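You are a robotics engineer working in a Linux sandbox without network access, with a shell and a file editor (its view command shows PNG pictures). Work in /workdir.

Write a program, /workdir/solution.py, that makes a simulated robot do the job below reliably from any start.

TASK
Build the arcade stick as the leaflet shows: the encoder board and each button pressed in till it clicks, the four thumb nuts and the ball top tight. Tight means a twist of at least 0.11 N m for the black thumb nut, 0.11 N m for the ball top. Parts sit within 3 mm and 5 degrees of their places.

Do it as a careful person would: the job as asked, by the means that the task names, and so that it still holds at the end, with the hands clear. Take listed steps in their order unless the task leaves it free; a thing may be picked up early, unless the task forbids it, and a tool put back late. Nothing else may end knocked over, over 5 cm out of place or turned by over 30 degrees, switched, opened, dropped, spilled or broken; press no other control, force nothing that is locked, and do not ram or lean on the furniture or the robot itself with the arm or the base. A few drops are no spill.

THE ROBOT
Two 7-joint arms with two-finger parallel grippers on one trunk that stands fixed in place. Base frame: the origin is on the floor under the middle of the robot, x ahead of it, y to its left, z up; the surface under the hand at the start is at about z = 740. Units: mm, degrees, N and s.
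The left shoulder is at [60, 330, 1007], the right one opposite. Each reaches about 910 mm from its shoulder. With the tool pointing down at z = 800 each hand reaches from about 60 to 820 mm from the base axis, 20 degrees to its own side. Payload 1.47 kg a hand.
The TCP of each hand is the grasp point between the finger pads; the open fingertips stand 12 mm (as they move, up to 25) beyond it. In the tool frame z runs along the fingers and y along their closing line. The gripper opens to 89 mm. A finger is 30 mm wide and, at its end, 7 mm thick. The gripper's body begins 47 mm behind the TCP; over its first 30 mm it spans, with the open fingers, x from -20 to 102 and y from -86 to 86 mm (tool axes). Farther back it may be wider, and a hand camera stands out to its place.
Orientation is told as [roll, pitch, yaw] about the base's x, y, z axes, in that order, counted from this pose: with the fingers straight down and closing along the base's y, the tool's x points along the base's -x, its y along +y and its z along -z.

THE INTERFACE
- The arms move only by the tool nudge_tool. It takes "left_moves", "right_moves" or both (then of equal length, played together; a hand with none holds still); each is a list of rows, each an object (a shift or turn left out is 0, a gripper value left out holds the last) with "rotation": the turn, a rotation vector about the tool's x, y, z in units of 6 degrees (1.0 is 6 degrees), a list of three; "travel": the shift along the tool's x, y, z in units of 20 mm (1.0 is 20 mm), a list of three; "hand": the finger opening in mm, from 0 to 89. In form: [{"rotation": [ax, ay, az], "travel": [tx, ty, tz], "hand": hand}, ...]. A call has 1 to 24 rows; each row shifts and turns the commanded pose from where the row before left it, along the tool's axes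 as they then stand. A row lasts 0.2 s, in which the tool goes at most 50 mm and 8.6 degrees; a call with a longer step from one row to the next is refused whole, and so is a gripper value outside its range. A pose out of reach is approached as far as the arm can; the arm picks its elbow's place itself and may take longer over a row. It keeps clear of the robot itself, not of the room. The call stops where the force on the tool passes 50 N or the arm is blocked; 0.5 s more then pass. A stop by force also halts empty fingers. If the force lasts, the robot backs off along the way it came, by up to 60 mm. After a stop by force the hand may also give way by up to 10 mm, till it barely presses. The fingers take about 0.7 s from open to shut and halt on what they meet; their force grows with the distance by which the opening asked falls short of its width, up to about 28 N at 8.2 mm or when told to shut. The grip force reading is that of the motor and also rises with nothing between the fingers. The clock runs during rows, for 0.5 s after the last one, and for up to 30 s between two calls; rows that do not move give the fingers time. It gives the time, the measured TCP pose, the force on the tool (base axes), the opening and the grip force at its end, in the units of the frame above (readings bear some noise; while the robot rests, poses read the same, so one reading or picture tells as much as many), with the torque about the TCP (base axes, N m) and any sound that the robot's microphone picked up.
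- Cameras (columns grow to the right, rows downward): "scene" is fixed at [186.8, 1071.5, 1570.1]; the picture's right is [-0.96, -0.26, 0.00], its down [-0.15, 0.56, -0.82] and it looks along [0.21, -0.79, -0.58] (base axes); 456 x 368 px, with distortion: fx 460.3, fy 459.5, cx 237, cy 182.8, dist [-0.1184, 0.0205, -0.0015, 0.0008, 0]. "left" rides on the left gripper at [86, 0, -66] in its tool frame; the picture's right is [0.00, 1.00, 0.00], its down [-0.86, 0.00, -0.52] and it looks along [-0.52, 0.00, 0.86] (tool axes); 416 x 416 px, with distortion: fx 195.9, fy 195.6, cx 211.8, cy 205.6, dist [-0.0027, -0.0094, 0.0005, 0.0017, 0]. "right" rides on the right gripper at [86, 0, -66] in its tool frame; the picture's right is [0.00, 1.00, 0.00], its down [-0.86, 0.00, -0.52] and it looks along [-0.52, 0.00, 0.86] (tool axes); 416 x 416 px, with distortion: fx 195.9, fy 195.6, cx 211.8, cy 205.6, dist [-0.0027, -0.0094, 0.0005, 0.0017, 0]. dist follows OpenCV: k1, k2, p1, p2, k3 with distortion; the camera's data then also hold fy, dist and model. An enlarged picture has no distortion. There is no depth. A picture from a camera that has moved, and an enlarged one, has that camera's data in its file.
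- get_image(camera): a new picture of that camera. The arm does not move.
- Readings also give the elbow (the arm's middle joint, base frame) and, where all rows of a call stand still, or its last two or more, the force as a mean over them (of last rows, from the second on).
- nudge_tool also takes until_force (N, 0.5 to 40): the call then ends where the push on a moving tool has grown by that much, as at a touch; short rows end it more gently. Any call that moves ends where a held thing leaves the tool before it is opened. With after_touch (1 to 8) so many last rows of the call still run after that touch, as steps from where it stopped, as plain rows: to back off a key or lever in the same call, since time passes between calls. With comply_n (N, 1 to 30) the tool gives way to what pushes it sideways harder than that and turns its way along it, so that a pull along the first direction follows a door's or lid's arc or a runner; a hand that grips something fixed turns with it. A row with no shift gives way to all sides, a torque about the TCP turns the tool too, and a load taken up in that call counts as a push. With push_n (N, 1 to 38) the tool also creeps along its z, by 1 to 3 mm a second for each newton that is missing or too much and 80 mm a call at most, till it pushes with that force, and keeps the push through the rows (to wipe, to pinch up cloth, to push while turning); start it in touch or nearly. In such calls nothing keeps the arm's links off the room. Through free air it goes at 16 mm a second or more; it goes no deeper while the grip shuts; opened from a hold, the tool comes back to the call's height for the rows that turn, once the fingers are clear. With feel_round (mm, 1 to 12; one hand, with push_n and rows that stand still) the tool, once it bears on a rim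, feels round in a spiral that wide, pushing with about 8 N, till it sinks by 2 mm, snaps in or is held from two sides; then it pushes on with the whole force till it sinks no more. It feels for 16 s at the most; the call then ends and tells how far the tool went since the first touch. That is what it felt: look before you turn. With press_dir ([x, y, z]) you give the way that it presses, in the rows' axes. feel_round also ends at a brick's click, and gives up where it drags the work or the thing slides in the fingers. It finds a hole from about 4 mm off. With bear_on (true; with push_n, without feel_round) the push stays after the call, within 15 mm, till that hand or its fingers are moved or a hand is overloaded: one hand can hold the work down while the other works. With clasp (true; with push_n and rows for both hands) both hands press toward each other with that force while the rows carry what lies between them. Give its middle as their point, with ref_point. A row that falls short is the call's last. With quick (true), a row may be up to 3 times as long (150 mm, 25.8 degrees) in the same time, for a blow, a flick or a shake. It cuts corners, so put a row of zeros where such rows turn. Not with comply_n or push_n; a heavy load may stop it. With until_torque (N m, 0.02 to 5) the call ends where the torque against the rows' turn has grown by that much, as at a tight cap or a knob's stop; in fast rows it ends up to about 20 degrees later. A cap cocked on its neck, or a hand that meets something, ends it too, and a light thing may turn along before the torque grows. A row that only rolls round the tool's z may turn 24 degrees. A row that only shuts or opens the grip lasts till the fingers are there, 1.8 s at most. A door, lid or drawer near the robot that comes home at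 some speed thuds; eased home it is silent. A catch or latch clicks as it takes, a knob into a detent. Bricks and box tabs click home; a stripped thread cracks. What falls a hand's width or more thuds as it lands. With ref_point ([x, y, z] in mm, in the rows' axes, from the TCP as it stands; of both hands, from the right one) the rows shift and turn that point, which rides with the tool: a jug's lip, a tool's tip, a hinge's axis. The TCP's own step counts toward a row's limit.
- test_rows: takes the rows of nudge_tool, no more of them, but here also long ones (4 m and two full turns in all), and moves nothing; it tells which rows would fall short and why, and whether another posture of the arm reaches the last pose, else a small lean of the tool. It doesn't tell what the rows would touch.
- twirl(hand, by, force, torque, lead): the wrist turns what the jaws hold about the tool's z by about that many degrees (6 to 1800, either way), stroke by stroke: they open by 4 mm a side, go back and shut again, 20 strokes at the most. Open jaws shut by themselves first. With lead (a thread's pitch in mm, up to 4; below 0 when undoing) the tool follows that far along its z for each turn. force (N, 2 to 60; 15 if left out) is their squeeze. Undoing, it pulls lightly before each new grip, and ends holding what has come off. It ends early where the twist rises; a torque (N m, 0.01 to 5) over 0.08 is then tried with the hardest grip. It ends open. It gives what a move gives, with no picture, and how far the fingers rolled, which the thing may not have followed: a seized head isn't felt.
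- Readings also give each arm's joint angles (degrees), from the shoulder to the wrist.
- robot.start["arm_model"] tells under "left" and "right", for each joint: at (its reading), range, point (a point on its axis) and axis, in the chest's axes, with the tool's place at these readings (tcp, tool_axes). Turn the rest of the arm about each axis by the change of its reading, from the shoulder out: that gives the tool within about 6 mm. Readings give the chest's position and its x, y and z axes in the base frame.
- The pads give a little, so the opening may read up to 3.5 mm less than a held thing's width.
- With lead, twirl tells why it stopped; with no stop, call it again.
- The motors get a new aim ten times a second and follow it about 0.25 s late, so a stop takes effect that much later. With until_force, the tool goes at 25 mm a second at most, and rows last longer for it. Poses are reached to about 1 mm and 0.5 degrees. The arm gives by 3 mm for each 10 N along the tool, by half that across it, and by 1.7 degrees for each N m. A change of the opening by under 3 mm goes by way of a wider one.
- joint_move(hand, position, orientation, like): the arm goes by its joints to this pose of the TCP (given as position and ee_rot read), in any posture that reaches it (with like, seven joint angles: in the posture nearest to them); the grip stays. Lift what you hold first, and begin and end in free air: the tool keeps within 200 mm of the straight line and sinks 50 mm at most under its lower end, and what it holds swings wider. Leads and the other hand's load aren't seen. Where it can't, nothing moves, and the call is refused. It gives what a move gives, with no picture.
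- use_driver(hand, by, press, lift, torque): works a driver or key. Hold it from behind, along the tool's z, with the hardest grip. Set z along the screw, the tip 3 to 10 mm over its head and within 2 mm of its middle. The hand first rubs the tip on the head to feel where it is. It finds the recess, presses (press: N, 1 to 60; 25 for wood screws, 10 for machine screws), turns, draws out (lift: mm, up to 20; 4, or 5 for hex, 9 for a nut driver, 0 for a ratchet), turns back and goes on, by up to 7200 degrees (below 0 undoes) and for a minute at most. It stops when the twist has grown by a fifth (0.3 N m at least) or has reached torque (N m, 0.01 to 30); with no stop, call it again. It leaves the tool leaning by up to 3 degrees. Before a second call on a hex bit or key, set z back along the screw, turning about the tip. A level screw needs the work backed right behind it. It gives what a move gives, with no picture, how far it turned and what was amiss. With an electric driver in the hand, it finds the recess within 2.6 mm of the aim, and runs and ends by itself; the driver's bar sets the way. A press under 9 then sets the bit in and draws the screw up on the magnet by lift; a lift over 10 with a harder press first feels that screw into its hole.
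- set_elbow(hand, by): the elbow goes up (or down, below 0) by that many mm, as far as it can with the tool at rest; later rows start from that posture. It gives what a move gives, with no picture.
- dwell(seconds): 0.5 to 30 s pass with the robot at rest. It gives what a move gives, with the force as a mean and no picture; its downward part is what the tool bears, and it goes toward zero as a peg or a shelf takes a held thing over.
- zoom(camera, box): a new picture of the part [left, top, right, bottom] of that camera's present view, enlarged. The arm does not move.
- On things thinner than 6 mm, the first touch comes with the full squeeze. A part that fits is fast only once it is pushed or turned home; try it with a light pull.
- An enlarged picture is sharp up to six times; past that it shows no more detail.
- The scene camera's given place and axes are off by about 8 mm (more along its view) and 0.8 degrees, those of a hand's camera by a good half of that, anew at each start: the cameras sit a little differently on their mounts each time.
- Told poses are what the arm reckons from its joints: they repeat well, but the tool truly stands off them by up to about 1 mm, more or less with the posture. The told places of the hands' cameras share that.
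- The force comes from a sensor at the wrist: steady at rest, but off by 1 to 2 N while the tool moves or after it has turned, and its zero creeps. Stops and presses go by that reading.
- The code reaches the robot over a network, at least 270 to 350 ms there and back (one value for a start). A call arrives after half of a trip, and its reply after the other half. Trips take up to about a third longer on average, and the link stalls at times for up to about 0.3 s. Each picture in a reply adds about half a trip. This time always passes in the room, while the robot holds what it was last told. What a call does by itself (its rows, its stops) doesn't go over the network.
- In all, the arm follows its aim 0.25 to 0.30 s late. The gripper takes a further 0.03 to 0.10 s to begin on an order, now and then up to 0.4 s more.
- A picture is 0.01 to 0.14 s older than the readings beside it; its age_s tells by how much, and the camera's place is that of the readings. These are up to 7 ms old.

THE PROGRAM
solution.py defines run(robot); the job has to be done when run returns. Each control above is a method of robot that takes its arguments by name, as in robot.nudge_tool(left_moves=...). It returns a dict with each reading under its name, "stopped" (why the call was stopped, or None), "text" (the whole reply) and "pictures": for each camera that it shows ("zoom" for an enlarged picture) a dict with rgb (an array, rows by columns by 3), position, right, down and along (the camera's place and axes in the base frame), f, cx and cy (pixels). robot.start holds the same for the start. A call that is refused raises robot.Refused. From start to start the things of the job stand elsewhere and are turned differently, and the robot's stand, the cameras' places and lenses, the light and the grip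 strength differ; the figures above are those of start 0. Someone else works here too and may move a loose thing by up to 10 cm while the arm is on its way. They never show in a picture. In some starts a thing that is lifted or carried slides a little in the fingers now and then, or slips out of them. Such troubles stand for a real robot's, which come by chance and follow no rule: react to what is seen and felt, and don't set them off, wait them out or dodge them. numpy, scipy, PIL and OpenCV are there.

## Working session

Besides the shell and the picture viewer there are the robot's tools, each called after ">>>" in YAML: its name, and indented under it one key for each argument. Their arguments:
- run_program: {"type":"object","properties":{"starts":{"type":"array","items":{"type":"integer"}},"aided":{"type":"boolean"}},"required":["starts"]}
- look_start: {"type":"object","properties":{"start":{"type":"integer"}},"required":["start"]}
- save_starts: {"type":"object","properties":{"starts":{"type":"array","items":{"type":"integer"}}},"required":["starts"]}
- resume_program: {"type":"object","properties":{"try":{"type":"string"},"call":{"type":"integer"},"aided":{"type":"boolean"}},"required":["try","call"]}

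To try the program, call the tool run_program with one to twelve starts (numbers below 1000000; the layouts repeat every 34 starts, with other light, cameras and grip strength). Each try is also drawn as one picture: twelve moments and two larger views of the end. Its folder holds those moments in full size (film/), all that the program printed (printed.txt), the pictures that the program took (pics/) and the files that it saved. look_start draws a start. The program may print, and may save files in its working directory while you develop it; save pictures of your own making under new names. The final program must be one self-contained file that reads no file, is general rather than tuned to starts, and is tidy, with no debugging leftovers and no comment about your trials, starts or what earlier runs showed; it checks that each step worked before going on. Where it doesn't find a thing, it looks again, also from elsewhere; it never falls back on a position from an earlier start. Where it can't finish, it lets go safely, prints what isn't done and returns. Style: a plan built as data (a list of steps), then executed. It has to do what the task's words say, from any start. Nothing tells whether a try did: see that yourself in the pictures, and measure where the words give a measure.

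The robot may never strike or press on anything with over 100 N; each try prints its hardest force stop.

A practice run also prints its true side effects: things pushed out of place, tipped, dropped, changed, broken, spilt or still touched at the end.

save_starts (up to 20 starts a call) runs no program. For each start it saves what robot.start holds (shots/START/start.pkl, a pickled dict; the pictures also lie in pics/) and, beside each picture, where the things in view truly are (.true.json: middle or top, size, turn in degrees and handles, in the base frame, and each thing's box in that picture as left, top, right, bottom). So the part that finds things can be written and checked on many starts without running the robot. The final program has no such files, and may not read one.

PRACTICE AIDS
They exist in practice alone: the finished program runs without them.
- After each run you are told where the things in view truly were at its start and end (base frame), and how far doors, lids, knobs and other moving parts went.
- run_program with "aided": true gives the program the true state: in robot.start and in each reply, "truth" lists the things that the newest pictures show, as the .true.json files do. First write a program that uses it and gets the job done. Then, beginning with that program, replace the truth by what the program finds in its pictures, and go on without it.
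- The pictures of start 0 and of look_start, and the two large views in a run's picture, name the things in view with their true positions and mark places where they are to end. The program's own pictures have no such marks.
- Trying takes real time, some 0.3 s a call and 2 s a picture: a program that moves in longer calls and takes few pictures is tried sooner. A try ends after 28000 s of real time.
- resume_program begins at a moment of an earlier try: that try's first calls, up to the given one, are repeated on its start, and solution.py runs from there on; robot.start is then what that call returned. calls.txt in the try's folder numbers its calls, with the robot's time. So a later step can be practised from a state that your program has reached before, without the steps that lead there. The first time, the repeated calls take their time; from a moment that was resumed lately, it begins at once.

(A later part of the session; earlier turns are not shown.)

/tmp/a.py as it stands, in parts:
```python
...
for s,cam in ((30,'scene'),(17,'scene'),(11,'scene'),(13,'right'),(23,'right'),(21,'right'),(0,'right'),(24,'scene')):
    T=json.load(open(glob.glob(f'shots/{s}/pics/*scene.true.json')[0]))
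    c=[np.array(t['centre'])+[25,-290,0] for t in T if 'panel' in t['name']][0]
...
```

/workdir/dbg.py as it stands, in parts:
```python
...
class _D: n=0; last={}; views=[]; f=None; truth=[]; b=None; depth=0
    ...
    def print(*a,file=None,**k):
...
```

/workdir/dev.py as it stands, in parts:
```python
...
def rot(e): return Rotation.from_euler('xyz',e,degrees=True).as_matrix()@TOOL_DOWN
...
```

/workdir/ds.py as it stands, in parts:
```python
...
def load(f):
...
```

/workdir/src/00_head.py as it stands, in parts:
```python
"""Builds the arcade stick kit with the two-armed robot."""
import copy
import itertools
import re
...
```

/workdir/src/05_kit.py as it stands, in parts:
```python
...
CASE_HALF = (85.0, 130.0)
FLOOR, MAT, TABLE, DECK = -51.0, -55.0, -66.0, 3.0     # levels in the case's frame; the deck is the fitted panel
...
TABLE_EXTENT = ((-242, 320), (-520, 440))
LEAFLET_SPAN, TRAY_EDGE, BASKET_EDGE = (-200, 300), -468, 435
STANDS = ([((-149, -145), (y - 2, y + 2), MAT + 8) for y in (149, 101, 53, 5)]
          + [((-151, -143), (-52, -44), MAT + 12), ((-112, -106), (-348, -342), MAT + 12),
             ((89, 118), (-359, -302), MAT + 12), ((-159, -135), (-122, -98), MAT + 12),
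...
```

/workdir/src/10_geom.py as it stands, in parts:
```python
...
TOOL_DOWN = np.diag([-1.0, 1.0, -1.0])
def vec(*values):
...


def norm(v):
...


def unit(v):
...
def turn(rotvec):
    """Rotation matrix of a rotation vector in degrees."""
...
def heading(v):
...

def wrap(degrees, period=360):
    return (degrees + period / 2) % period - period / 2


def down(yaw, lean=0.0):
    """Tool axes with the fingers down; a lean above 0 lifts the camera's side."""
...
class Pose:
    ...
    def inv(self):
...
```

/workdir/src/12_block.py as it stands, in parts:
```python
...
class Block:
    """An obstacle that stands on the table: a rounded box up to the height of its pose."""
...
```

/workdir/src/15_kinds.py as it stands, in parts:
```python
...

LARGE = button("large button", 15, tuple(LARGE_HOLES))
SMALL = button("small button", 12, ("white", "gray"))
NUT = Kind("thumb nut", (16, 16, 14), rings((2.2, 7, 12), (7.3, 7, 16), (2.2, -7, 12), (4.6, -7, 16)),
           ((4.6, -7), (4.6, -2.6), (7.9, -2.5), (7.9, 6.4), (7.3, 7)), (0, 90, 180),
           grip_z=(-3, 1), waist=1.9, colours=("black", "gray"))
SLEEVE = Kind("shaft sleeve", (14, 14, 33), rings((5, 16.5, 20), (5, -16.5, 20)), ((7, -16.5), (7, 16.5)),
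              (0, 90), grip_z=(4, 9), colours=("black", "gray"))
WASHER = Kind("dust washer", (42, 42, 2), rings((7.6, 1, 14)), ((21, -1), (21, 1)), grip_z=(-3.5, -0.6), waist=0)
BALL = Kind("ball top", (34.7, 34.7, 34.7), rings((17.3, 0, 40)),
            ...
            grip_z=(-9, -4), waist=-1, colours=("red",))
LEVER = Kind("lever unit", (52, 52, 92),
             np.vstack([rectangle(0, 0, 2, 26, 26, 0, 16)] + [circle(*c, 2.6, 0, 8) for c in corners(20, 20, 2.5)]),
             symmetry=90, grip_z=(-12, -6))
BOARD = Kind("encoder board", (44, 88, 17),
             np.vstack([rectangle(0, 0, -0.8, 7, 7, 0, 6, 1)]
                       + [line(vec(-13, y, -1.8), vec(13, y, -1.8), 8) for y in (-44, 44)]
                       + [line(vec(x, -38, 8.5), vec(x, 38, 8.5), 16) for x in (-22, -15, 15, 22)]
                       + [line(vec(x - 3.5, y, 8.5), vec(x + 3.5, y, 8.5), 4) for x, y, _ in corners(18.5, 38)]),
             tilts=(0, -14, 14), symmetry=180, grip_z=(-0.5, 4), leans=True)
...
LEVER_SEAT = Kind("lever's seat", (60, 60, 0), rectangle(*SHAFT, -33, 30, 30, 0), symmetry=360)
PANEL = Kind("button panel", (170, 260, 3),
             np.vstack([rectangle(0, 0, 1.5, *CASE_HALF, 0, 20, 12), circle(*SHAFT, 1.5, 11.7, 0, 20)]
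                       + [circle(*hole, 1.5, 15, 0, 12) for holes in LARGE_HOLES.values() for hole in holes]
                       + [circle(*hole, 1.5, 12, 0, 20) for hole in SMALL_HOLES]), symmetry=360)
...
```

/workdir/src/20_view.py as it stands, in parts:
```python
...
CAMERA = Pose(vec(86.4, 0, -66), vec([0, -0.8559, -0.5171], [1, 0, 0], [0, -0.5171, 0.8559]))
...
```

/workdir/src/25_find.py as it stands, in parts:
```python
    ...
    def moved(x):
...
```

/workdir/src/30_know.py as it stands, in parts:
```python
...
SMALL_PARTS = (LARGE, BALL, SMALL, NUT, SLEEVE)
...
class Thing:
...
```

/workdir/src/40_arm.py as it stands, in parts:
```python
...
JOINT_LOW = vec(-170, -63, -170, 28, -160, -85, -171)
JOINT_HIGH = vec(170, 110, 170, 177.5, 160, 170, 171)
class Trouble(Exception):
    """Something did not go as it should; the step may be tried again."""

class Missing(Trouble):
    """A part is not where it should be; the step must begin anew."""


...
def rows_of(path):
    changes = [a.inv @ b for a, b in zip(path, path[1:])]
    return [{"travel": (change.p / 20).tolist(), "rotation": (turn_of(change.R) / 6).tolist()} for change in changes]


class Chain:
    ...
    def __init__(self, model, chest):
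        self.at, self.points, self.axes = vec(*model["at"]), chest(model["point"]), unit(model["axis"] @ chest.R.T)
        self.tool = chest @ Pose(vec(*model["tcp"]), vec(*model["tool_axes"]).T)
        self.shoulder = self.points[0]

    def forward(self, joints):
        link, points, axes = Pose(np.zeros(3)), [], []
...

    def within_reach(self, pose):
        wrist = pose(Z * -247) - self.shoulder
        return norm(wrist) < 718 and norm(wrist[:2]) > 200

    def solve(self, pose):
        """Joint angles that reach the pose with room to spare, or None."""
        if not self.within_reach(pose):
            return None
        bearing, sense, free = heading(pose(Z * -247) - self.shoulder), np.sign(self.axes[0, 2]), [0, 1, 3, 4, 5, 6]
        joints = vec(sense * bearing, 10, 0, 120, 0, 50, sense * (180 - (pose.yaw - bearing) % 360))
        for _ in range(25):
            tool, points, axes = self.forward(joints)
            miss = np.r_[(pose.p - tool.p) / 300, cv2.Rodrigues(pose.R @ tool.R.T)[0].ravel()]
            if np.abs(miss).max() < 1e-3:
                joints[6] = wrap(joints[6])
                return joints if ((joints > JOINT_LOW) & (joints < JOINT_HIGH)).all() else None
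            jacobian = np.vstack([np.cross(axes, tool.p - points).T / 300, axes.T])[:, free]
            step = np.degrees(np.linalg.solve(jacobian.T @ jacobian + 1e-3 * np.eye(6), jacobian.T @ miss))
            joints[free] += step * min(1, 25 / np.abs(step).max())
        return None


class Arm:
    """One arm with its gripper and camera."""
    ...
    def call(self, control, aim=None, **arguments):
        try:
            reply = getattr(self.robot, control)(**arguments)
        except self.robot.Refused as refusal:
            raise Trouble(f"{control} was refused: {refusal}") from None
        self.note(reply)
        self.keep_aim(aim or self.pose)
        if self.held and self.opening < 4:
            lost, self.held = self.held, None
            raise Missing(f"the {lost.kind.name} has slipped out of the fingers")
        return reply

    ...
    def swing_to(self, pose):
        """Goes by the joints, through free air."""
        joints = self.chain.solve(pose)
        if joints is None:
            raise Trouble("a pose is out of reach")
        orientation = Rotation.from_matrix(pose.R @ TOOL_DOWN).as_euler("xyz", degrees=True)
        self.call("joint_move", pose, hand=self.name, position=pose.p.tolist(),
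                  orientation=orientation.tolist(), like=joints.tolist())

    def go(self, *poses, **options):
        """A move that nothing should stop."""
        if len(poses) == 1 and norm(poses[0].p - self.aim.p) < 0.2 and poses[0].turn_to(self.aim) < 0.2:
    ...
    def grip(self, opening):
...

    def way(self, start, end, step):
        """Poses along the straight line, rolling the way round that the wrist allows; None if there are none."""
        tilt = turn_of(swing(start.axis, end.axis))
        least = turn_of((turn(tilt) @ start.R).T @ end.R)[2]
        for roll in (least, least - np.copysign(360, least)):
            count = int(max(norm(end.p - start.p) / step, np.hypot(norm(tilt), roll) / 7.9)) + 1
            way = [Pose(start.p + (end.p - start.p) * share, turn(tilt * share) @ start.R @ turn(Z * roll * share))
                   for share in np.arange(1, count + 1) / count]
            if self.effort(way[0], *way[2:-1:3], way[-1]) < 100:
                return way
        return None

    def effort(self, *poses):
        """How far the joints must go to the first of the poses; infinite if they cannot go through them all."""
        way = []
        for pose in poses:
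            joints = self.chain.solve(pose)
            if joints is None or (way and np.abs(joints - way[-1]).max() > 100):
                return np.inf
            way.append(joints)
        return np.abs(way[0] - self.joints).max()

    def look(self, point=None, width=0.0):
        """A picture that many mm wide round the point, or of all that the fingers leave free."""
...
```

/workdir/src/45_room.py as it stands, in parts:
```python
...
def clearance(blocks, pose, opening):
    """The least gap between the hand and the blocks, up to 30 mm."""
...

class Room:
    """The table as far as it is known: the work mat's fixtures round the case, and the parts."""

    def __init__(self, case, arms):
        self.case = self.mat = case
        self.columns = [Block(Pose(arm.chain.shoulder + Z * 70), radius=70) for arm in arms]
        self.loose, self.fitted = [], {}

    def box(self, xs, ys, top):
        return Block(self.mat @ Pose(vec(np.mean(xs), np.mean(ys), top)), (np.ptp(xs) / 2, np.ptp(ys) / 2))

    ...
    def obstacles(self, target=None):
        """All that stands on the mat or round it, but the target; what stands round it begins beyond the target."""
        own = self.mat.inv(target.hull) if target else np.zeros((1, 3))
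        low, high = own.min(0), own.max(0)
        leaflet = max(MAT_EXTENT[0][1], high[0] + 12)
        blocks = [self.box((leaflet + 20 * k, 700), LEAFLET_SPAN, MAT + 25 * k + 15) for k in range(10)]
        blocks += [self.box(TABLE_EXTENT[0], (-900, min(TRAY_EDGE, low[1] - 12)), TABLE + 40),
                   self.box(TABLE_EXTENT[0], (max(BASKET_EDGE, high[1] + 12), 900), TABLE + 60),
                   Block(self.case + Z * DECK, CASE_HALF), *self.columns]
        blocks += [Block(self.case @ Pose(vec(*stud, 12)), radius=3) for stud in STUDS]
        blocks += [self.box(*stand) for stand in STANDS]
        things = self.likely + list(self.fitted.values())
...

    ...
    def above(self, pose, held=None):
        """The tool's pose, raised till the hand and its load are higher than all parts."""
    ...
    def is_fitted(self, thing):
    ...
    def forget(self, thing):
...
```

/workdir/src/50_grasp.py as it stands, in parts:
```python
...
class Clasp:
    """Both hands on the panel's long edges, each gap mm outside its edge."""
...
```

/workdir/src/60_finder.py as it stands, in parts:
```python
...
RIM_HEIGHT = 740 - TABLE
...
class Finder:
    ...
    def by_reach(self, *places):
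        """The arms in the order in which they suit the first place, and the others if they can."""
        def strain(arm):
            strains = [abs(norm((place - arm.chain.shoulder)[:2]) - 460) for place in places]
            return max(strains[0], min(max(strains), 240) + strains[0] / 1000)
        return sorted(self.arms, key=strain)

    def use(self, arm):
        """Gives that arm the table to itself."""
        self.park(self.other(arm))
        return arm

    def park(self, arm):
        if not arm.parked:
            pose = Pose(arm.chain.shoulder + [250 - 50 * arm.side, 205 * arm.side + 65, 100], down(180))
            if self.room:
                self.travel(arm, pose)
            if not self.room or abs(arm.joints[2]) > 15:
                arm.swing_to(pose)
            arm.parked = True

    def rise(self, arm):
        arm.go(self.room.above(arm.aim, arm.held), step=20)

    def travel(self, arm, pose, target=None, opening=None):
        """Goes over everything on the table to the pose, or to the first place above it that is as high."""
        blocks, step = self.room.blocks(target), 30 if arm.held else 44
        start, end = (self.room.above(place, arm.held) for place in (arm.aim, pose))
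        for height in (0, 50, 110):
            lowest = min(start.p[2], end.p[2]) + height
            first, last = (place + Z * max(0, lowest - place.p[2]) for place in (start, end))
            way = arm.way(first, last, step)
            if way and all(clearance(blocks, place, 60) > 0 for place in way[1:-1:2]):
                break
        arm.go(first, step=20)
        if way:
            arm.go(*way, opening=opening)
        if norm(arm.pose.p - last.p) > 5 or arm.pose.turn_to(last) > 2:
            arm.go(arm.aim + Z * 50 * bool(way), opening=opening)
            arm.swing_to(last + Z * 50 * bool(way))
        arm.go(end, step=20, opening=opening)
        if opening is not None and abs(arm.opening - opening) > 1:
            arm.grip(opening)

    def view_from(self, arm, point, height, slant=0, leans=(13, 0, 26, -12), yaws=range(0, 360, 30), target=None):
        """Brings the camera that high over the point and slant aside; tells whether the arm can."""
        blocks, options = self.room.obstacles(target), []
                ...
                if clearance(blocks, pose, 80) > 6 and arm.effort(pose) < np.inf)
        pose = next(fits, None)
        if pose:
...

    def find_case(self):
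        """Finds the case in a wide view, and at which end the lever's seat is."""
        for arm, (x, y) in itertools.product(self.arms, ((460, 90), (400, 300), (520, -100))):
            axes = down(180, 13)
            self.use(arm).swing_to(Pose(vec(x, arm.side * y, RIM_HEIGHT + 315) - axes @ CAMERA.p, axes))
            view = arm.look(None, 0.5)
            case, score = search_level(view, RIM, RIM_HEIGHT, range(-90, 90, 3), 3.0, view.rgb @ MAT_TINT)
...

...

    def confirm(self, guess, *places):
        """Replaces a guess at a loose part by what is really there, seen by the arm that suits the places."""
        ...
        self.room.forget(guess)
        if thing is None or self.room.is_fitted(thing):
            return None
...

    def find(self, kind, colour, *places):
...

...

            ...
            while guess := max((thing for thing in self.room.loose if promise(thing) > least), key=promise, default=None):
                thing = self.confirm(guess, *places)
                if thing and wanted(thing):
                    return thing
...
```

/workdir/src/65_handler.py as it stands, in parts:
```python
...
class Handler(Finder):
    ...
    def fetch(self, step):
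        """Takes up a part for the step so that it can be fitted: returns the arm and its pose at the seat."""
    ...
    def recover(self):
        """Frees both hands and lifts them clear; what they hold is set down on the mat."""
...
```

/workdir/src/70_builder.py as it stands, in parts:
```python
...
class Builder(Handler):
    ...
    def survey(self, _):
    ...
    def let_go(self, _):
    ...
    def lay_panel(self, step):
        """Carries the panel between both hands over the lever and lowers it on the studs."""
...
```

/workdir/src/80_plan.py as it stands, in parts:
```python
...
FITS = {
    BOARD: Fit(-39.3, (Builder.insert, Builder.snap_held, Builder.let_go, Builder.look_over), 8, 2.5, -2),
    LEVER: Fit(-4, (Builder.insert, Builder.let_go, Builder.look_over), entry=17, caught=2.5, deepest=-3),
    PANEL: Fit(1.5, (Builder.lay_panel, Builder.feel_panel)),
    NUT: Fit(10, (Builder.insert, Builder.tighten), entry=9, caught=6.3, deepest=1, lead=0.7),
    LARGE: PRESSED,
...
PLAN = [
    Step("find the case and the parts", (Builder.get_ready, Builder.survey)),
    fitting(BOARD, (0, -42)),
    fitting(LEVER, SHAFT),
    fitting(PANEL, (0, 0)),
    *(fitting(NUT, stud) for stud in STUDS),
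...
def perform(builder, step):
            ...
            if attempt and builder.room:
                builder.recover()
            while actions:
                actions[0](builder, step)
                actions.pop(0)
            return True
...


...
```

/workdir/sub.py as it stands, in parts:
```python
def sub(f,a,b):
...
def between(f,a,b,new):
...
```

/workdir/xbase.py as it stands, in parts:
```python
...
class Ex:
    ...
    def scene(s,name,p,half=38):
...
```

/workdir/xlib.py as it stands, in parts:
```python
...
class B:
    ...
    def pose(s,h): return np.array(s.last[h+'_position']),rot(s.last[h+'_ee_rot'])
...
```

View /workdir/my/m.png

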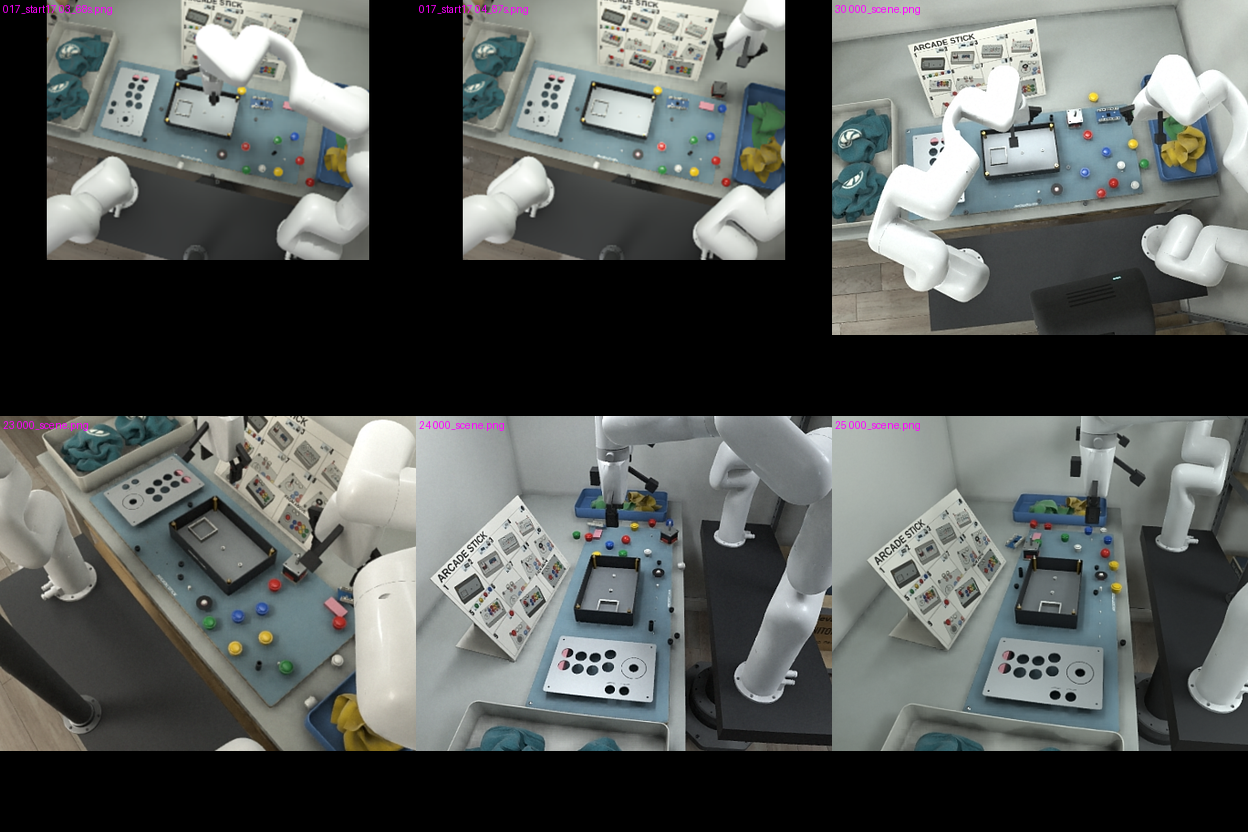

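```bash
cd /workdir; export OMP_NUM_THREADS=1 OPENBLAS_NUM_THREADS=1; sed -i "s/scene.true.json')\[0\]))/scene.true.json')[0]))['things']/" /tmp/a.py; python3 /tmp/a.py
```

```text
30 [433. 105. 774.] [385.2, -257.3, 1106.2] [11.9, -445.9, 1276.9] [80.1, 321.0, 1304.0]
17 [433. 105. 774.] [403.7, -226.6, 1055.4] [64.1, -481.1, 1263.0] [58.9, 345.9, 1304.0]
11 [483.  55. 774.] [363.4, -285.1, 1093.0] [34.2, -527.0, 1228.0] [111.1, 295.9, 1297.8]
13 [433. 155. 774.] [350.9, -173.9, 1104.1] [14.0, -427.1, 1285.1] [32.8, 423.0, 1288.0]
23 [433. 155. 774.] [428.7, -175.0, 1065.7] [89.1, -432.0, 1285.0] [52.0, 352.1, 1304.1]
21 [433. 105. 774.] [383.3, -360.3, 1109.5] [18.1, -169.9, 1255.1] [56.0, 344.0, 1304.2]
0 [433.  55. 774.] [422.7, -347.3, 1064.8] [36.0, -175.0, 1260.0] [65.1, 319.2, 1304.0]
24 [483.  55. 774.] [483.4, -373.3, 1013.6] [84.9, -221.0, 1283.1] [106.1, 298.9, 1299.1]
```

View /workdir/my/m.png

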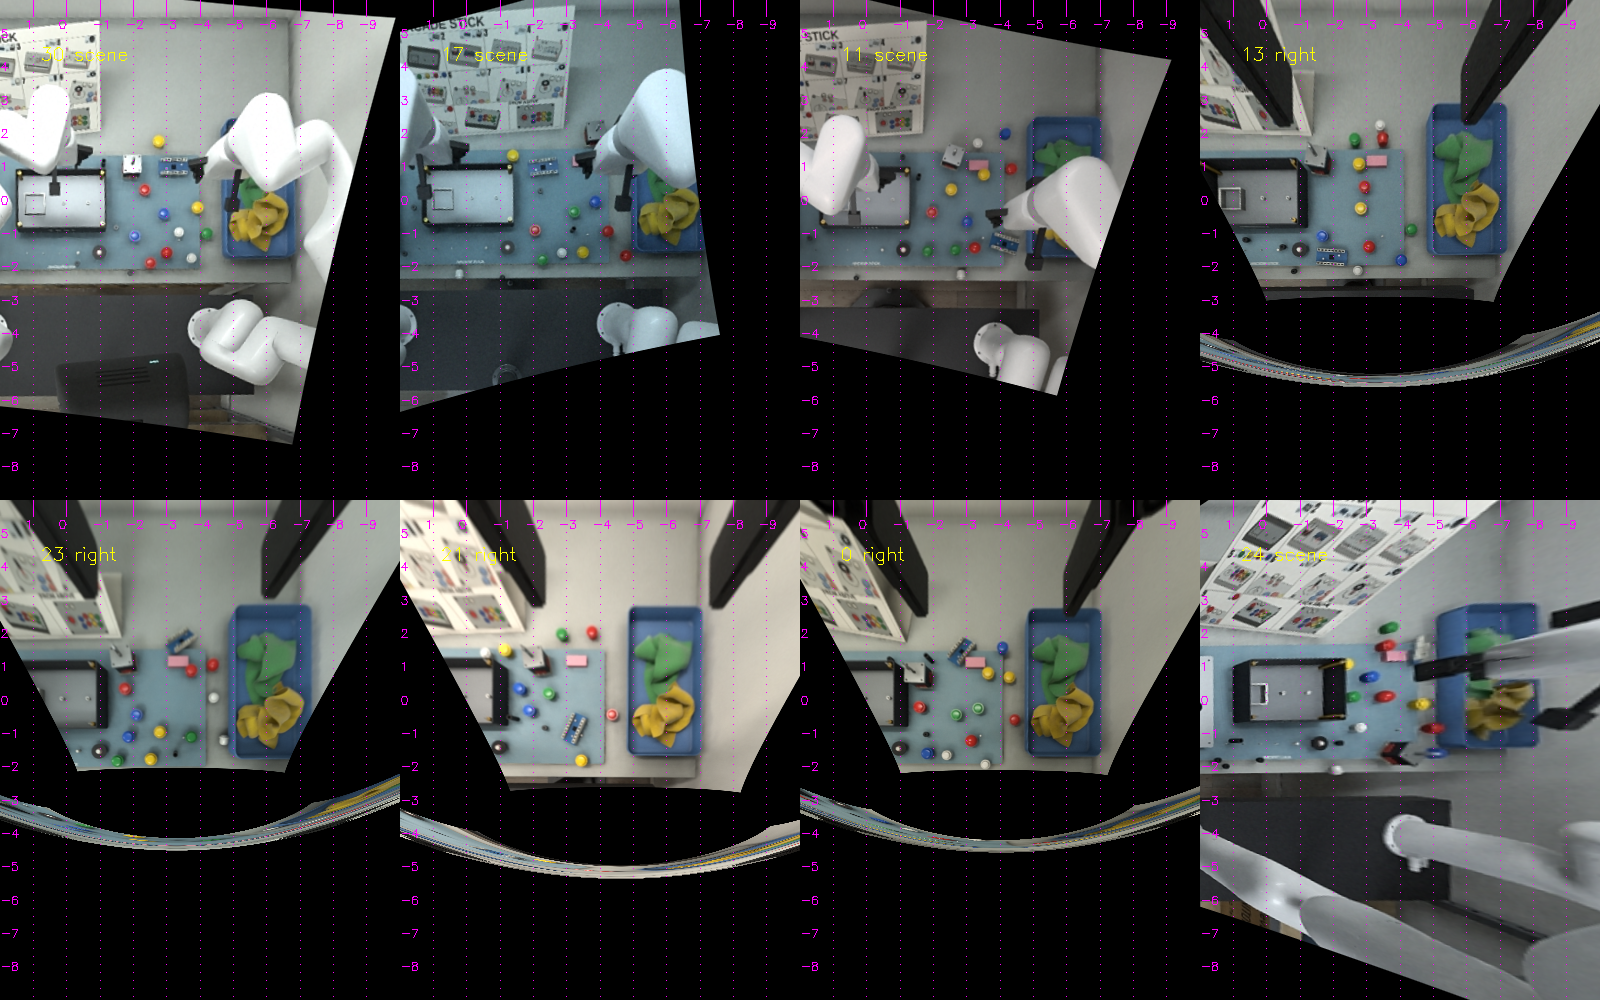

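```bash
cd /workdir; export OMP_NUM_THREADS=1 OPENBLAS_NUM_THREADS=1
cat > /tmp/a.py <<'E'
from dev import *
import time
class Rb: pass
r=Rb(); r.start=pickle.load(open('shots/11/start.pkl','rb')); A=Arm(r,'right'); c=A.chain
print(r.start['arm_model']['right']['range']); print(c.forward(A.joints)[1], r.start['right_elbow'],A.joints)
rng=np.random.default_rng(0); out=[]
t=time.time()
for k in range(400):
    P=[Pose(vec(rng.uniform(200,650),rng.uniform(-400,300),883),down(rng.uniform(0,360),rng.choice([0,13]))) for _ in 'ab']
    J=[c.solve(p) for p in P]
    if any(j is None for j in J): continue
    path=np.array([c.forward(J[0]+(J[1]-J[0])*s)[0].p for s in np.linspace(0,1,11)])
    d=unit(P[1].p-P[0].p); off=(path-P[0].p); off=norm(off-np.outer(off@d,d)).max()
    out.append((norm(P[1].p-P[0].p),883-path[:,2].min(),path[:,2].max()-883,off))
out=np.array(out); print(len(out),time.time()-t); print(np.percentile(out,[10,50,75,90,99,100],axis=0))
for s in range(34):
    st=pickle.load(open(f'shots/{s}/start.pkl','rb')); print(s,st['left_position'],st['left_joint angles'],st['right_position'],st['right_joint angles'])
E
python3 /tmp/a.py
```

```text
[[-175.0, 175.0], [-116.0, 118.0], [-175.0, 175.0], [-3.0, 181.0], [-175.0, 175.0], [-95.0, 178.0], [-175.0, 175.0]]
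[[  60.13 -330.18 1007.  ]
 [  60.13 -330.18 1007.  ]
 [  -5.8  -543.34 1196.88]
 [  33.43 -527.7  1228.08]
 [ 306.43 -336.68 1339.11]
 [ 306.43 -336.68 1339.11]
 [ 363.4  -286.16 1242.3 ]] [34.2, -527.0, 1228.0] [  72.8  -49.6  -38.7  124.2  -28.6   97.2 -138.8]
280 1.7061598300933838
[[101.79  -0.     0.02   3.56]
 [269.57   0.01   3.26  25.31]
 [404.17   0.09  15.32  51.11]
 [517.05   1.2   34.11  89.91]
 [649.32   3.57  82.67 145.75]
 [661.09   5.24  85.78 167.76]]
0 [389.8, 41.2, 1058.0] [33.2, -8.1, 7.4, 110.7, 1.1, 77.3, -139.7] [422.7, -347.3, 1064.8] [-67.2, -38.0, 46.7, 121.5, 26.7, 87.0, 151.3]
1 [390.9, 25.7, 1070.1] [32.3, -5.9, 9.7, 106.4, 1.0, 79.4, -138.2] [459.9, -423.3, 1021.1] [-65.5, -19.6, 45.8, 121.3, 14.5, 73.1, 154.3]
2 [377.6, 104.5, 1106.4] [50.8, -17.2, -12.7, 111.2, -3.8, 85.6, -141.0] [416.9, -201.1, 1024.6] [79.9, -31.9, -48.4, 125.7, -23.9, 77.8, -138.5]
3 [497.8, 109.4, 1025.2] [14.2, 2.3, 12.8, 104.8, -0.5, 72.9, -152.9] [381.8, -260.5, 1070.4] [73.7, -44.1, -41.3, 125.3, -27.3, 90.7, -139.0]
4 [449.4, 111.8, 1000.4] [27.0, -5.6, 2.2, 117.6, 0.2, 67.9, -150.9] [394.9, -352.1, 1095.4] [-62.1, -39.7, 39.3, 120.4, 23.5, 92.0, 150.7]
5 [390.0, 27.8, 1094.9] [42.7, -5.8, -0.2, 102.3, 0.0, 83.5, -137.5] [433.6, -275.7, 1022.2] [66.5, -31.4, -47.2, 126.5, -23.1, 77.0, -150.8]
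6 [380.8, 90.5, 1105.3] [49.4, -14.9, -10.6, 109.5, -2.8, 85.2, -140.7] [422.5, -326.4, 1014.2] [-59.0, -36.1, 47.2, 129.8, 26.3, 77.9, 156.2]
7 [387.1, 58.2, 1092.6] [32.9, -10.3, 6.1, 107.3, 1.0, 82.9, -141.2] [407.6, -345.1, 1091.3] [-65.2, -39.4, 42.7, 119.2, 25.5, 91.7, 151.1]
8 [510.5, 11.1, 1040.4] [15.0, 16.0, 24.3, 86.2, -6.6, 79.3, -140.3] [430.6, -473.9, 1019.0] [-78.2, -24.9, 48.3, 123.7, 19.2, 74.4, 142.2]
9 [588.3, 84.8, 1047.5] [3.6, 24.0, 29.0, 75.1, -11.5, 83.8, -148.3] [384.7, -327.0, 1072.9] [58.5, -43.1, -39.0, 125.9, -25.5, 90.1, -152.0]
10 [457.2, 72.2, 1022.2] [27.6, -0.9, 5.3, 108.9, 0.1, 72.1, -147.1] [562.3, -360.6, 1017.4] [104.9, -39.3, -85.7, 100.3, -39.5, 84.7, -155.1]
11 [459.3, 54.8, 1001.9] [27.1, 1.8, 7.6, 109.1, -0.3, 69.2, -145.2] [363.4, -285.1, 1093.0] [72.8, -49.6, -38.7, 124.2, -28.6, 97.2, -138.8]
12 [389.0, 44.4, 1081.5] [32.6, -8.4, 7.6, 107.2, 1.1, 81.1, -140.0] [427.1, -303.9, 1020.7] [65.8, -36.0, -48.6, 127.9, -26.7, 79.1, -151.3]
13 [360.2, 153.9, 1090.6] [61.4, -27.9, -23.3, 120.6, -10.7, 85.4, -138.6] [350.9, -173.9, 1104.1] [55.1, -30.5, -19.3, 120.8, -9.7, 88.2, -141.4]
14 [379.7, 95.0, 1086.2] [50.1, -16.1, -11.6, 113.6, -3.2, 82.3, -140.7] [392.7, -244.9, 1075.3] [67.3, -36.2, -38.0, 123.2, -21.4, 87.0, -143.8]
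15 [383.6, 78.9, 1061.6] [39.8, -13.6, -1.7, 115.6, -0.4, 77.9, -141.8] [399.8, -233.3, 1106.2] [77.8, -36.8, -42.3, 115.8, -23.8, 92.9, -139.6]
16 [390.0, 34.1, 1100.2] [37.0, -6.6, 4.5, 102.3, 0.5, 84.2, -138.6] [435.8, -396.2, 1035.8] [-60.1, -26.4, 41.2, 124.0, 17.5, 77.2, 154.0]
17 [437.6, 150.3, 1027.9] [39.9, -12.0, -13.2, 119.3, -2.8, 72.4, -152.0] [403.7, -226.6, 1055.4] [77.2, -37.0, -44.7, 124.0, -25.2, 84.8, -138.7]
18 [386.5, 62.5, 1058.3] [33.3, -11.2, 5.3, 113.8, 1.2, 77.3, -141.6] [405.5, -281.0, 1079.1] [65.2, -36.8, -40.7, 121.5, -23.0, 88.2, -148.6]
19 [437.9, 150.3, 1054.4] [40.3, -12.2, -13.3, 115.1, -2.9, 76.8, -152.0] [405.7, -221.3, 1028.9] [78.2, -36.8, -47.0, 127.5, -26.4, 80.6, -137.8]
20 [462.6, 19.3, 1044.0] [25.1, 5.9, 13.4, 97.4, -1.4, 76.9, -141.2] [385.0, -257.4, 1105.2] [75.5, -41.9, -40.4, 118.6, -25.8, 95.2, -139.3]
21 [385.1, 72.1, 1065.7] [46.6, -12.6, -7.3, 113.9, -1.6, 78.6, -140.1] [383.3, -360.3, 1109.5] [-64.0, -41.3, 37.4, 119.2, 23.9, 95.1, 148.1]
22 [376.9, 105.7, 1088.0] [51.2, -17.9, -13.2, 114.8, -4.1, 82.7, -140.8] [378.0, -266.7, 1095.5] [54.7, -36.0, -29.9, 122.6, -17.0, 89.6, -150.1]
23 [433.7, 161.1, 1053.7] [39.2, -13.8, -13.1, 116.7, -3.2, 76.8, -152.7] [428.7, -175.0, 1065.7] [83.8, -26.2, -48.9, 115.9, -19.7, 82.4, -139.5]
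24 [459.3, 59.3, 1046.4] [27.7, 0.6, 6.5, 103.2, -0.1, 76.3, -145.8] [483.4, -373.3, 1013.6] [-78.4, -25.1, 62.2, 119.0, 22.9, 74.5, 155.0]
25 [382.3, 86.3, 1062.0] [42.2, -14.7, -4.4, 116.6, -1.1, 78.0, -141.8] [392.4, -244.7, 1056.6] [74.7, -41.0, -43.1, 126.0, -26.5, 86.7, -138.9]
26 [454.1, 88.7, 1051.8] [28.8, -3.4, 2.6, 106.8, 0.2, 76.6, -148.6] [474.1, -318.1, 1041.3] [66.6, -24.3, -54.4, 117.2, -19.9, 78.2, -161.1]
27 [462.7, -3.4, 1100.0] [25.7, 10.0, 15.9, 83.3, -2.7, 87.1, -138.5] [378.9, -264.3, 1073.2] [73.2, -45.0, -40.7, 125.5, -27.6, 91.5, -139.1]
28 [451.5, 101.1, 1040.8] [27.6, -5.0, 2.6, 110.3, 0.2, 74.6, -149.8] [438.8, -318.7, 1029.8] [65.1, -33.9, -50.1, 124.7, -25.7, 79.7, -154.8]
29 [452.1, 97.6, 1020.8] [27.3, -4.2, 3.3, 112.8, 0.2, 71.5, -149.5] [410.6, -213.8, 1021.9] [78.5, -34.7, -47.8, 127.6, -25.5, 78.5, -138.2]
30 [449.7, 110.9, 1018.7] [32.6, -5.9, -3.1, 115.0, -0.3, 70.9, -150.2] [385.2, -257.3, 1106.2] [55.4, -33.4, -29.8, 119.5, -15.9, 90.3, -150.2]
31 [506.3, 100.7, 1035.1] [5.5, 4.8, 22.7, 100.5, -1.9, 75.1, -151.4] [409.2, -216.5, 1075.1] [78.4, -34.3, -44.5, 119.5, -23.4, 86.7, -139.3]
32 [388.6, 45.9, 1083.2] [32.6, -8.6, 7.5, 107.2, 1.1, 81.5, -140.2] [383.1, -259.1, 1082.7] [53.7, -34.4, -29.6, 124.1, -16.2, 86.8, -150.5]
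33 [451.8, 100.3, 1008.4] [27.4, -4.3, 2.9, 114.9, 0.2, 69.4, -149.8] [446.9, -372.5, 1002.1] [-57.2, -24.3, 44.0, 127.7, 17.6, 71.1, 158.4]
```

```bash
cd /workdir; export OMP_NUM_THREADS=1 OPENBLAS_NUM_THREADS=1; cat sub.py; cat > /tmp/e.py <<'E'
from sub import *
sub('05_kit',"LEAFLET_SPAN, TRAY_EDGE, BASKET_EDGE = (-200, 300), -468, 435\n","LEAFLET_SPAN, TRAY_EDGE, BASKET_EDGE = (-200, 300), -468, 435\nCORNER = (-705, -682)       # where the shelves behind the robot meet the wall on its right\n")
sub('40_arm',"""        self.shoulder = self.points[0]
""","""        self.shoulder = self.points[0]
        self.corner = vec(-np.inf, -np.inf)
""")
sub('40_arm',"""    def within_reach(self, pose):""","""    def wall_gap(self, points):
        \"\"\"What the elbow and the wrist among the joints' points leave free to the room's corner.\"\"\"
        return (points[3:5, :2] - self.corner).min() - 100

    def within_reach(self, pose):""")
sub('40_arm',"""                return joints if ((joints > JOINT_LOW) & (joints < JOINT_HIGH)).all() else None""",
"""                fits = (joints > JOINT_LOW).all() and (joints < JOINT_HIGH).all() and self.wall_gap(points) > 0
                return joints if fits else None""")
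between('40_arm',"    def way(self, start","    def effort(","")
sub('40_arm',"""        orientation = Rotation.from_matrix(pose.R @ TOOL_DOWN).as_euler("xyz", degrees=True)
        self.call("joint_move", pose, hand=self.name, position=pose.p.tolist(),
                  orientation=orientation.tolist(), like=joints.tolist())
""","""        self.call("joint_move", pose, hand=self.name, position=pose.p.tolist(),
                  orientation=roll_pitch_yaw(pose.R @ TOOL_DOWN), like=joints.tolist())
        if self.stopped:
            raise Trouble(f"the {self.name} arm was stopped: {self.stopped}")
""")
sub('40_arm',"""            raise Trouble("a pose is out of reach")""","""            raise NoWay("a pose is out of reach")""")
sub('40_arm',"""            raise Trouble(f"{control} was refused""","""            raise NoWay(f"{control} was refused""")
sub('40_arm',"""class Missing(Trouble):""","""class NoWay(Trouble):
    \"\"\"The arm cannot go there; nothing has moved.\"\"\"


class Missing(Trouble):""")
sub('10_geom',"""def wrap(degrees""","""def roll_pitch_yaw(matrix):
    yaw = heading(matrix[:, 0])
    rest = turn(Z * -yaw) @ matrix
    return [float(value) for value in (heading([rest[1, 1], -rest[1, 2]]), heading([rest[0, 0], -rest[2, 0]]), yaw)]


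def wrap(degrees""")
sub('45_room',"""        self.loose, self.fitted = [], {}
""","""        self.loose, self.fitted = [], {}
        for arm in arms:
            arm.chain.corner = case([*CORNER, 0])[:2]
""")
sub('45_room',"""                   Block(self.case + Z * DECK, CASE_HALF), *self.columns]""","""                   self.box((-900, 900), (-1200, CORNER[1] + 15), 2000),
                   Block(self.case + Z * DECK, CASE_HALF), *self.columns]""")
between('60_finder',"        def strain(arm):","    def use(","""        def strain(arm):
            strains = [abs(norm((place - arm.chain.shoulder)[:2]) - 460) for place in places]
            return max(150, strains[0], min(max(strains), 240)) + strains[0] / 100 + 20 * arm.parked
        return sorted(self.arms, key=strain)

""")
between('60_finder',"    def park(self","    def view_from(","""    def park(self, arm):
        if not arm.parked:
            self.travel(arm, Pose(arm.chain.shoulder + [350, 25 + 65 * arm.side, 300], down(180)))
            arm.parked = True

    def rise(self, arm):
        arm.go(self.room.above(arm.aim, arm.held), step=20)

    def travel(self, arm, pose, target=None, opening=None):
        \"\"\"Goes over everything on the table to the pose, or to the first place above it that is as high.\"\"\"
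        blocks, end = self.room.blocks(target), self.room.above(pose, arm.held)
        self.rise(arm)
        straight = between(arm.aim, end, 30, 8)
        if len(straight) > 4 or abs(arm.joints[2]) > 25 or any(clearance(blocks, place, 60) < 0 for place in straight[:-1]):
            self.swing_over(arm, end, blocks)
        arm.go(end, step=30, opening=opening)
        if opening is not None and abs(arm.opening - opening) > 1:
            arm.grip(opening)
        if norm(arm.pose.p - end.p) > 6:
            raise NoWay(f"the {arm.name} arm falls short of a pose")

    def swing_over(self, arm, end, blocks):
        \"\"\"Goes by the joints to the pose or to just above it, by the first route that is clear and that the robot takes.\"\"\"
        start, hub = arm.pose, arm.chain.shoulder + [340, -130 * arm.side, 20]
        routes = [[end], [arm.halfway(end), end], [start + Z * 70, end + Z * 70], [Pose(hub, start.R), end],
                  [Pose(hub, end.R), end], [Pose(hub, start.R), Pose(hub, end.R), end], [Pose(hub, down(180)), end]]
        least = min(3, swing_gap(arm, [start], blocks) - 2, clearance(blocks, end, arm.opening) - 2)
        for route in routes:
            if swing_gap(arm, route, blocks) > least:
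                with contextlib.suppress(NoWay):
                    return [arm.swing_to(place) for place in route]
        raise NoWay(f"the {arm.name} arm finds no clear way")

""")
sub('60_finder',"least = min(3, swing_gap(arm, [start], blocks) - 2, clearance(blocks, end, arm.opening) - 2)",
 "least = min(6, arm.chain.wall_gap(arm.chain.forward(arm.joints)[1]),\n                    *(clearance(blocks, place, arm.opening) for place in (start, end))) - 3")
sub('00_head',"import copy\n","import contextlib\nimport copy\n")
sub('40_arm',"    def effort(","""    def halfway(self, end):
        \"\"\"A station on the joints' way to the pose, at which the tool has not sunk.\"\"\"
        joints = self.chain.solve(end)
        middle = end if joints is None else self.chain.forward((self.joints + joints) / 2)[0]
        return middle + Z * max(0, (self.pose.p + end.p)[2] / 2 - middle.p[2])

    def effort(""")
sub('45_room',"""class Room:""","""def swing_gap(arm, route, blocks):
    \"\"\"The least gap that the arm leaves when its joints take it evenly from pose to pose of the route.\"\"\"
    gap, start = np.inf, arm.joints
    for end in map(arm.chain.solve, route):
        if end is None:
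            return -np.inf
        for joints in np.linspace(start, end, int(np.abs(end - start).max() / 15) + 6)[1:]:
            tool, points, _ = arm.chain.forward(joints)
            gap = min(gap, arm.chain.wall_gap(points), clearance(blocks, tool, arm.opening))
        start = end
    return gap


class Room:""")
between('60_finder',"        pose = next(fits, None)","    def find_case(","""        for pose in itertools.islice(fits, 6):
            with contextlib.suppress(NoWay):
                self.travel(arm, pose, target, opening=80)
                return True
        return False

""")
between('60_finder',"        for arm, (x, y) in itertools.product(self.arms, ((460","            view = arm.look(None, 0.5)","""        arm, axes = self.arms[0], down(180, 13)
        for x, y in ((460, 110), (400, 300), (560, 110)):
            arm.swing_to(Pose(vec(x, y, RIM_HEIGHT + 315) - axes @ CAMERA.p, axes))
""")
sub('60_finder',"""    def confirm(self, guess, *places):""","""    def confirm(self, guess, *places, least=0.48):""")
sub('60_finder',"""        if thing is None or self.room.is_fitted(thing):""","""        if thing is None or self.room.is_fitted(thing) or thing.score < least * (thing.kind in SMALL_PARTS):""")
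sub('60_finder',"thing = self.confirm(guess, *places)\n","thing = self.confirm(guess, *places, least=least + 0.03)\n")
E
python3 /tmp/e.py; grep -n "def park" -A8 src/60_finder.py; sed -n 60,100p src/80_plan.py | head -5
```

```text
def sub(f,a,b):
    f='/workdir/src/'+f+'.py'; s=open(f).read(); assert s.count(a)==1,(f,a,s.count(a)); open(f,'w').write(s.replace(a,b))
def between(f,a,b,new):
    f='/workdir/src/'+f+'.py'; s=open(f).read(); i=s.index(a); j=s.index(b,i+1) if b else len(s); open(f,'w').write(s[:i]+new+s[j:])
32:    def park(self, arm):
33-        if not arm.parked:
34-            self.travel(arm, Pose(arm.chain.shoulder + [350, 25 + 65 * arm.side, 300], down(180)))
35-            arm.parked = True
36-
37-    def rise(self, arm):
38-        arm.go(self.room.above(arm.aim, arm.held), step=20)
39-
40-    def travel(self, arm, pose, target=None, opening=None):

def perform(builder, step):
    """Does the step's actions. One that fails is tried again; if the part has gone astray, all are."""
    actions = list(step.actions)
    for attempt in range(ATTEMPTS):
```

```bash
cd /workdir; export OMP_NUM_THREADS=1 OPENBLAS_NUM_THREADS=1; cat > /tmp/e.py <<'E'
from sub import *
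sub('80_plan',"""            builder.recover()
        for arm in builder.arms:
            builder.park(arm)
""","""            builder.recover()
            for arm in builder.arms:
                builder.park(arm)
""")
sub('60_finder',"""        arm, axes = self.arms[0], down(180, 13)
""","""        arm, axes = self.use(self.arms[0]) if self.room else self.arms[0], down(180, 13)
""")
E
python3 /tmp/e.py
cat > fake.py <<'E'
"""kinematic stand-in for the robot: checks reach and routes in all layouts"""
from dev import *
import json,collections,time
class Fake:
    class Refused(Exception): pass
    def __init__(s,n):
        s.start=pickle.load(open(f'shots/{n}/start.pkl','rb')); s.st=dict(s.start); s.n=collections.Counter(); s.bad=[]
    def set(s,a,pose,j):
        s.st[a.name+'_position']=pose.p; s.st[a.name+'_ee_rot']=roll_pitch_yaw(pose.R@TOOL_DOWN); s.st[a.name+'_joint angles']=j
    def joint_move(s,hand,position,orientation,like):
        a=s.arms[hand]; path=np.array([a.chain.forward(j)[0].p for j in np.linspace(a.joints,like,11)])
        d=unit(path[-1]-path[0]); off=path-path[0]; off=norm(off-np.outer(off@d,d)).max(); sink=min(path[0,2],path[-1,2])-path[:,2].min()
        if off>200 or sink>50: s.n['refused']+=1; raise s.Refused('no way')
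        s.n['jm']+=1; s.set(a,Pose(vec(*position),rot(orientation)),like); return s.st
    def nudge_tool(s,**k):
        s.n['nudge']+=1
        for name,a in s.arms.items():
            if name+'_moves' not in k: continue
            p=a.aim
            for r in k[name+'_moves']:
                p=p@Pose(vec(*r.get('travel',[0,0,0]))*20,turn(vec(*r.get('rotation',[0,0,0]))*6))
                if 'hand' in r: s.st[name+'_gripper_width']=r['hand']
            j=a.chain.solve(p)
            if j is None: s.bad.append((name,p.p.round())); j=a.joints
            s.set(a,p,j)
        return s.st
def take(a,thing,width):
    a.grip(width); hold=a.pose.inv@thing.pose; a.held=replace(thing,pose=hold+-Y*hold.p[1])
Arm.take=take; Arm.look=lambda *a:None
class B(Builder):
    def check_still_there(s,*a): pass
    def check_hold(s,*a): pass
    def inspect(s,arm,g):
        h=300 if g.kind is PANEL else 215
        ok=s.view_from(s.use(arm),g.foot,h,target=g),s.view_from(arm,g.foot,h-10,135,(0,12,-12),target=g)
        if not all(ok): print('  NO VIEW',arm.name,g.kind.name,g.pose.p,ok)
        return replace(g)
KS={'lever unit':LEVER,'button panel':PANEL,'shaft sleeve':SLEEVE,'dust washer':WASHER,'encoder board':BOARD,'black thumb nut':NUT,'large button':LARGE}
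def world(n):
    r=Fake(n); b=B(r); r.arms={a.name:a for a in b.arms}
    T=json.load(open(glob.glob(f'shots/{n}/pics/*scene.true.json')[0]))['things']
    c=[vec(*t['centre'][:2],806)+[25,-290,0] for t in T if 'panel' in t['name']][0]; b.room=Room(Pose(c),b.arms)
    for t in T:
        k=KS.get(t['name'])
        if k:
            R=turn(Z*(t['yaw']+(90 if k in(BOARD,PANEL) else 0)))@turn(Y*t['tilt']*(k is not BOARD))
            b.room.loose.append(Thing(k,Pose(vec(*t['centre'])+Z*(k is PANEL)*.5,R),'',1.0))
    return r,b
if __name__=='__main__':
  for n in map(int,sys.argv[1:]):
    t0=time.time(); r,b=world(n); b.room.scan=lambda v:r.n.update(['scan']); print(n,b.room.case.p,flush=True)
    for arm in b.arms:
        bearing=heading(b.room.case.p-arm.chain.shoulder)
        ok=[any(b.view_from(b.use(arm),b.room.case.p,260,slant,(lean,lean+10,lean-10),[bearing+y]) for y in (yaw,(yaw+180)/2)) for yaw,lean,slant in ((180,13,0),(120,30,-30),(45,13,0),(240,0,30),(315,13,0))]
        if not all(ok): print('  calib',arm.name,ok)
    b.survey(None); print('  ',dict(r.n)); seats={k:[s for s in PLAN if s.kind is k] for k in FITS}
    for k in (BOARD,LEVER,PANEL,NUT,LARGE,SLEEVE,WASHER):
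        for st in seats[k]:
            if not any(t.kind is k for t in b.room.loose): break
            st=replace(st,colour='')
            try:
                if k is PANEL:
                    Clasp.sight=lambda s,p:Thing(PANEL,p,'',1); b.lay_panel(st)
                else:
                    arm,goal=b.fetch(st); b.worker=arm; b.travel(arm,goal+Z*40); arm.go(goal); b.room.fitted[st]=replace(arm.held,pose=b.room.case@st.seat); b.let_go(st)
                    if not b.view_from(arm,b.room.case.p,260): print('  no case view')
            except Trouble as e:
                print('  FAIL',st.title,e,[(a.pose.p.round(),a.held and 1) for a in b.arms])
                for a in b.arms: a.held=None
                if k is PANEL: b.room.forget([t for t in b.room.loose if t.kind is k][0])
    print('  ',dict(r.n),r.bad[:4],f'{time.time()-t0:.0f}s',flush=True)
E
timeout 500 python3 fake.py 13 21 5
```

```text
13 [433. 155. 806.]
   {'jm': 17, 'nudge': 4, 'scan': 6}
   {'jm': 78, 'nudge': 281, 'scan': 6} [] 15s
21 [433. 105. 806.]
   {'jm': 19, 'nudge': 2, 'scan': 6}
   {'jm': 82, 'nudge': 257, 'scan': 6, 'refused': 1} [] 18s
5 [433. 105. 806.]
   {'jm': 19, 'nudge': 2, 'scan': 6}
   {'jm': 90, 'nudge': 274, 'scan': 6, 'refused': 1} [] 13s
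```

```bash
cd /workdir; export OMP_NUM_THREADS=1 OPENBLAS_NUM_THREADS=1; (timeout 550 python3 fake.py $(seq 0 16) > /tmp/f1.txt 2>&1 &  timeout 550 python3 fake.py $(seq 17 33) > /tmp/f2.txt 2>&1; wait); cat /tmp/f1.txt /tmp/f2.txt | grep -v "'scan': 6}$" | tr '\n' ' ' | sed 's/s \([0-9]* \[4\)/s\n\1/g'
```

```text
0 [433.  55. 806.]    {'jm': 70, 'nudge': 225, 'scan': 6} [] 9s
1 [483.  55. 806.]    {'jm': 81, 'nudge': 267, 'scan': 6, 'refused': 1} [] 18s
2 [433. 105. 806.]    {'jm': 86, 'nudge': 245, 'scan': 6, 'refused': 1} [] 13s
3 [483.  55. 806.]    {'jm': 72, 'nudge': 223, 'scan': 6} [] 7s
4 [433. 105. 806.]    {'jm': 72, 'nudge': 238, 'scan': 6, 'refused': 1} [] 16s
5 [433. 105. 806.]    {'jm': 90, 'nudge': 274, 'scan': 6, 'refused': 1} [] 15s
6 [433. 105. 806.]    {'jm': 77, 'nudge': 251, 'scan': 6, 'refused': 1} [] 30s
7 [433.  55. 806.]    {'jm': 79, 'nudge': 261, 'scan': 6, 'refused': 1} [] 14s
8 [483.  55. 806.]    {'jm': 66, 'nudge': 241, 'scan': 6} [] 8s
9 [433.  55. 806.]    {'jm': 79, 'nudge': 245, 'scan': 6} [] 9s
10 [483.  55. 806.]    {'jm': 85, 'nudge': 277, 'scan': 6} [] 16s
11 [483.  55. 806.]    {'jm': 81, 'nudge': 266, 'scan': 6} [] 13s
12 [483.  55. 806.]    {'jm': 75, 'nudge': 238, 'scan': 6} [] 15s
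13 [433. 155. 806.]    {'jm': 78, 'nudge': 281, 'scan': 6} [] 21s
14 [433. 105. 806.]    {'jm': 82, 'nudge': 266, 'scan': 6} [] 21s
15 [433. 105. 806.]    {'jm': 86, 'nudge': 284, 'scan': 6} [] 13s
16 [433.  55. 806.]    {'jm': 72, 'nudge': 239, 'scan': 6, 'refused': 1} [] 14s
17 [433. 105. 806.]    {'jm': 79, 'nudge': 244, 'scan': 6, 'refused': 1} [] 15s
18 [433. 105. 806.]    {'jm': 79, 'nudge': 244, 'scan': 6, 'refused': 1} [] 14s
19 [433. 105. 806.]    {'jm': 94, 'nudge': 291, 'scan': 6, 'refused': 1} [] 15s
20 [433.  55. 806.]    {'jm': 83, 'nudge': 244, 'scan': 6} [] 12s
21 [433. 105. 806.]    {'jm': 82, 'nudge': 257, 'scan': 6, 'refused': 1} [] 20s
22 [433. 105. 806.]    {'jm': 77, 'nudge': 238, 'scan': 6, 'refused': 1} [] 15s
23 [433. 155. 806.]    {'jm': 75, 'nudge': 241, 'scan': 6} [] 15s
24 [483.  55. 806.]    {'jm': 83, 'nudge': 265, 'scan': 6, 'refused': 1} [] 8s
25 [483.  55. 806.]    {'jm': 79, 'nudge': 266, 'scan': 6} [] 14s
26 [433. 105. 806.]    {'jm': 79, 'nudge': 245, 'scan': 6} [] 15s
27 [483.   5. 806.]    {'jm': 80, 'nudge': 245, 'scan': 6} [] 8s
28 [433. 105. 806.]    {'jm': 85, 'nudge': 279, 'scan': 6} [] 13s
29 [433. 105. 806.]    {'jm': 89, 'nudge': 265, 'scan': 6} [] 13s
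30 [433. 105. 806.]    {'jm': 74, 'nudge': 236, 'scan': 6} [] 17s
31 [483.  55. 806.]    {'jm': 75, 'nudge': 225, 'scan': 6} [] 8s
32 [433. 105. 806.]    {'jm': 85, 'nudge': 256, 'scan': 6, 'refused': 2} [] 20s
33 [433. 105. 806.]    {'jm': 87, 'nudge': 279, 'scan': 6} [] 23s 
```

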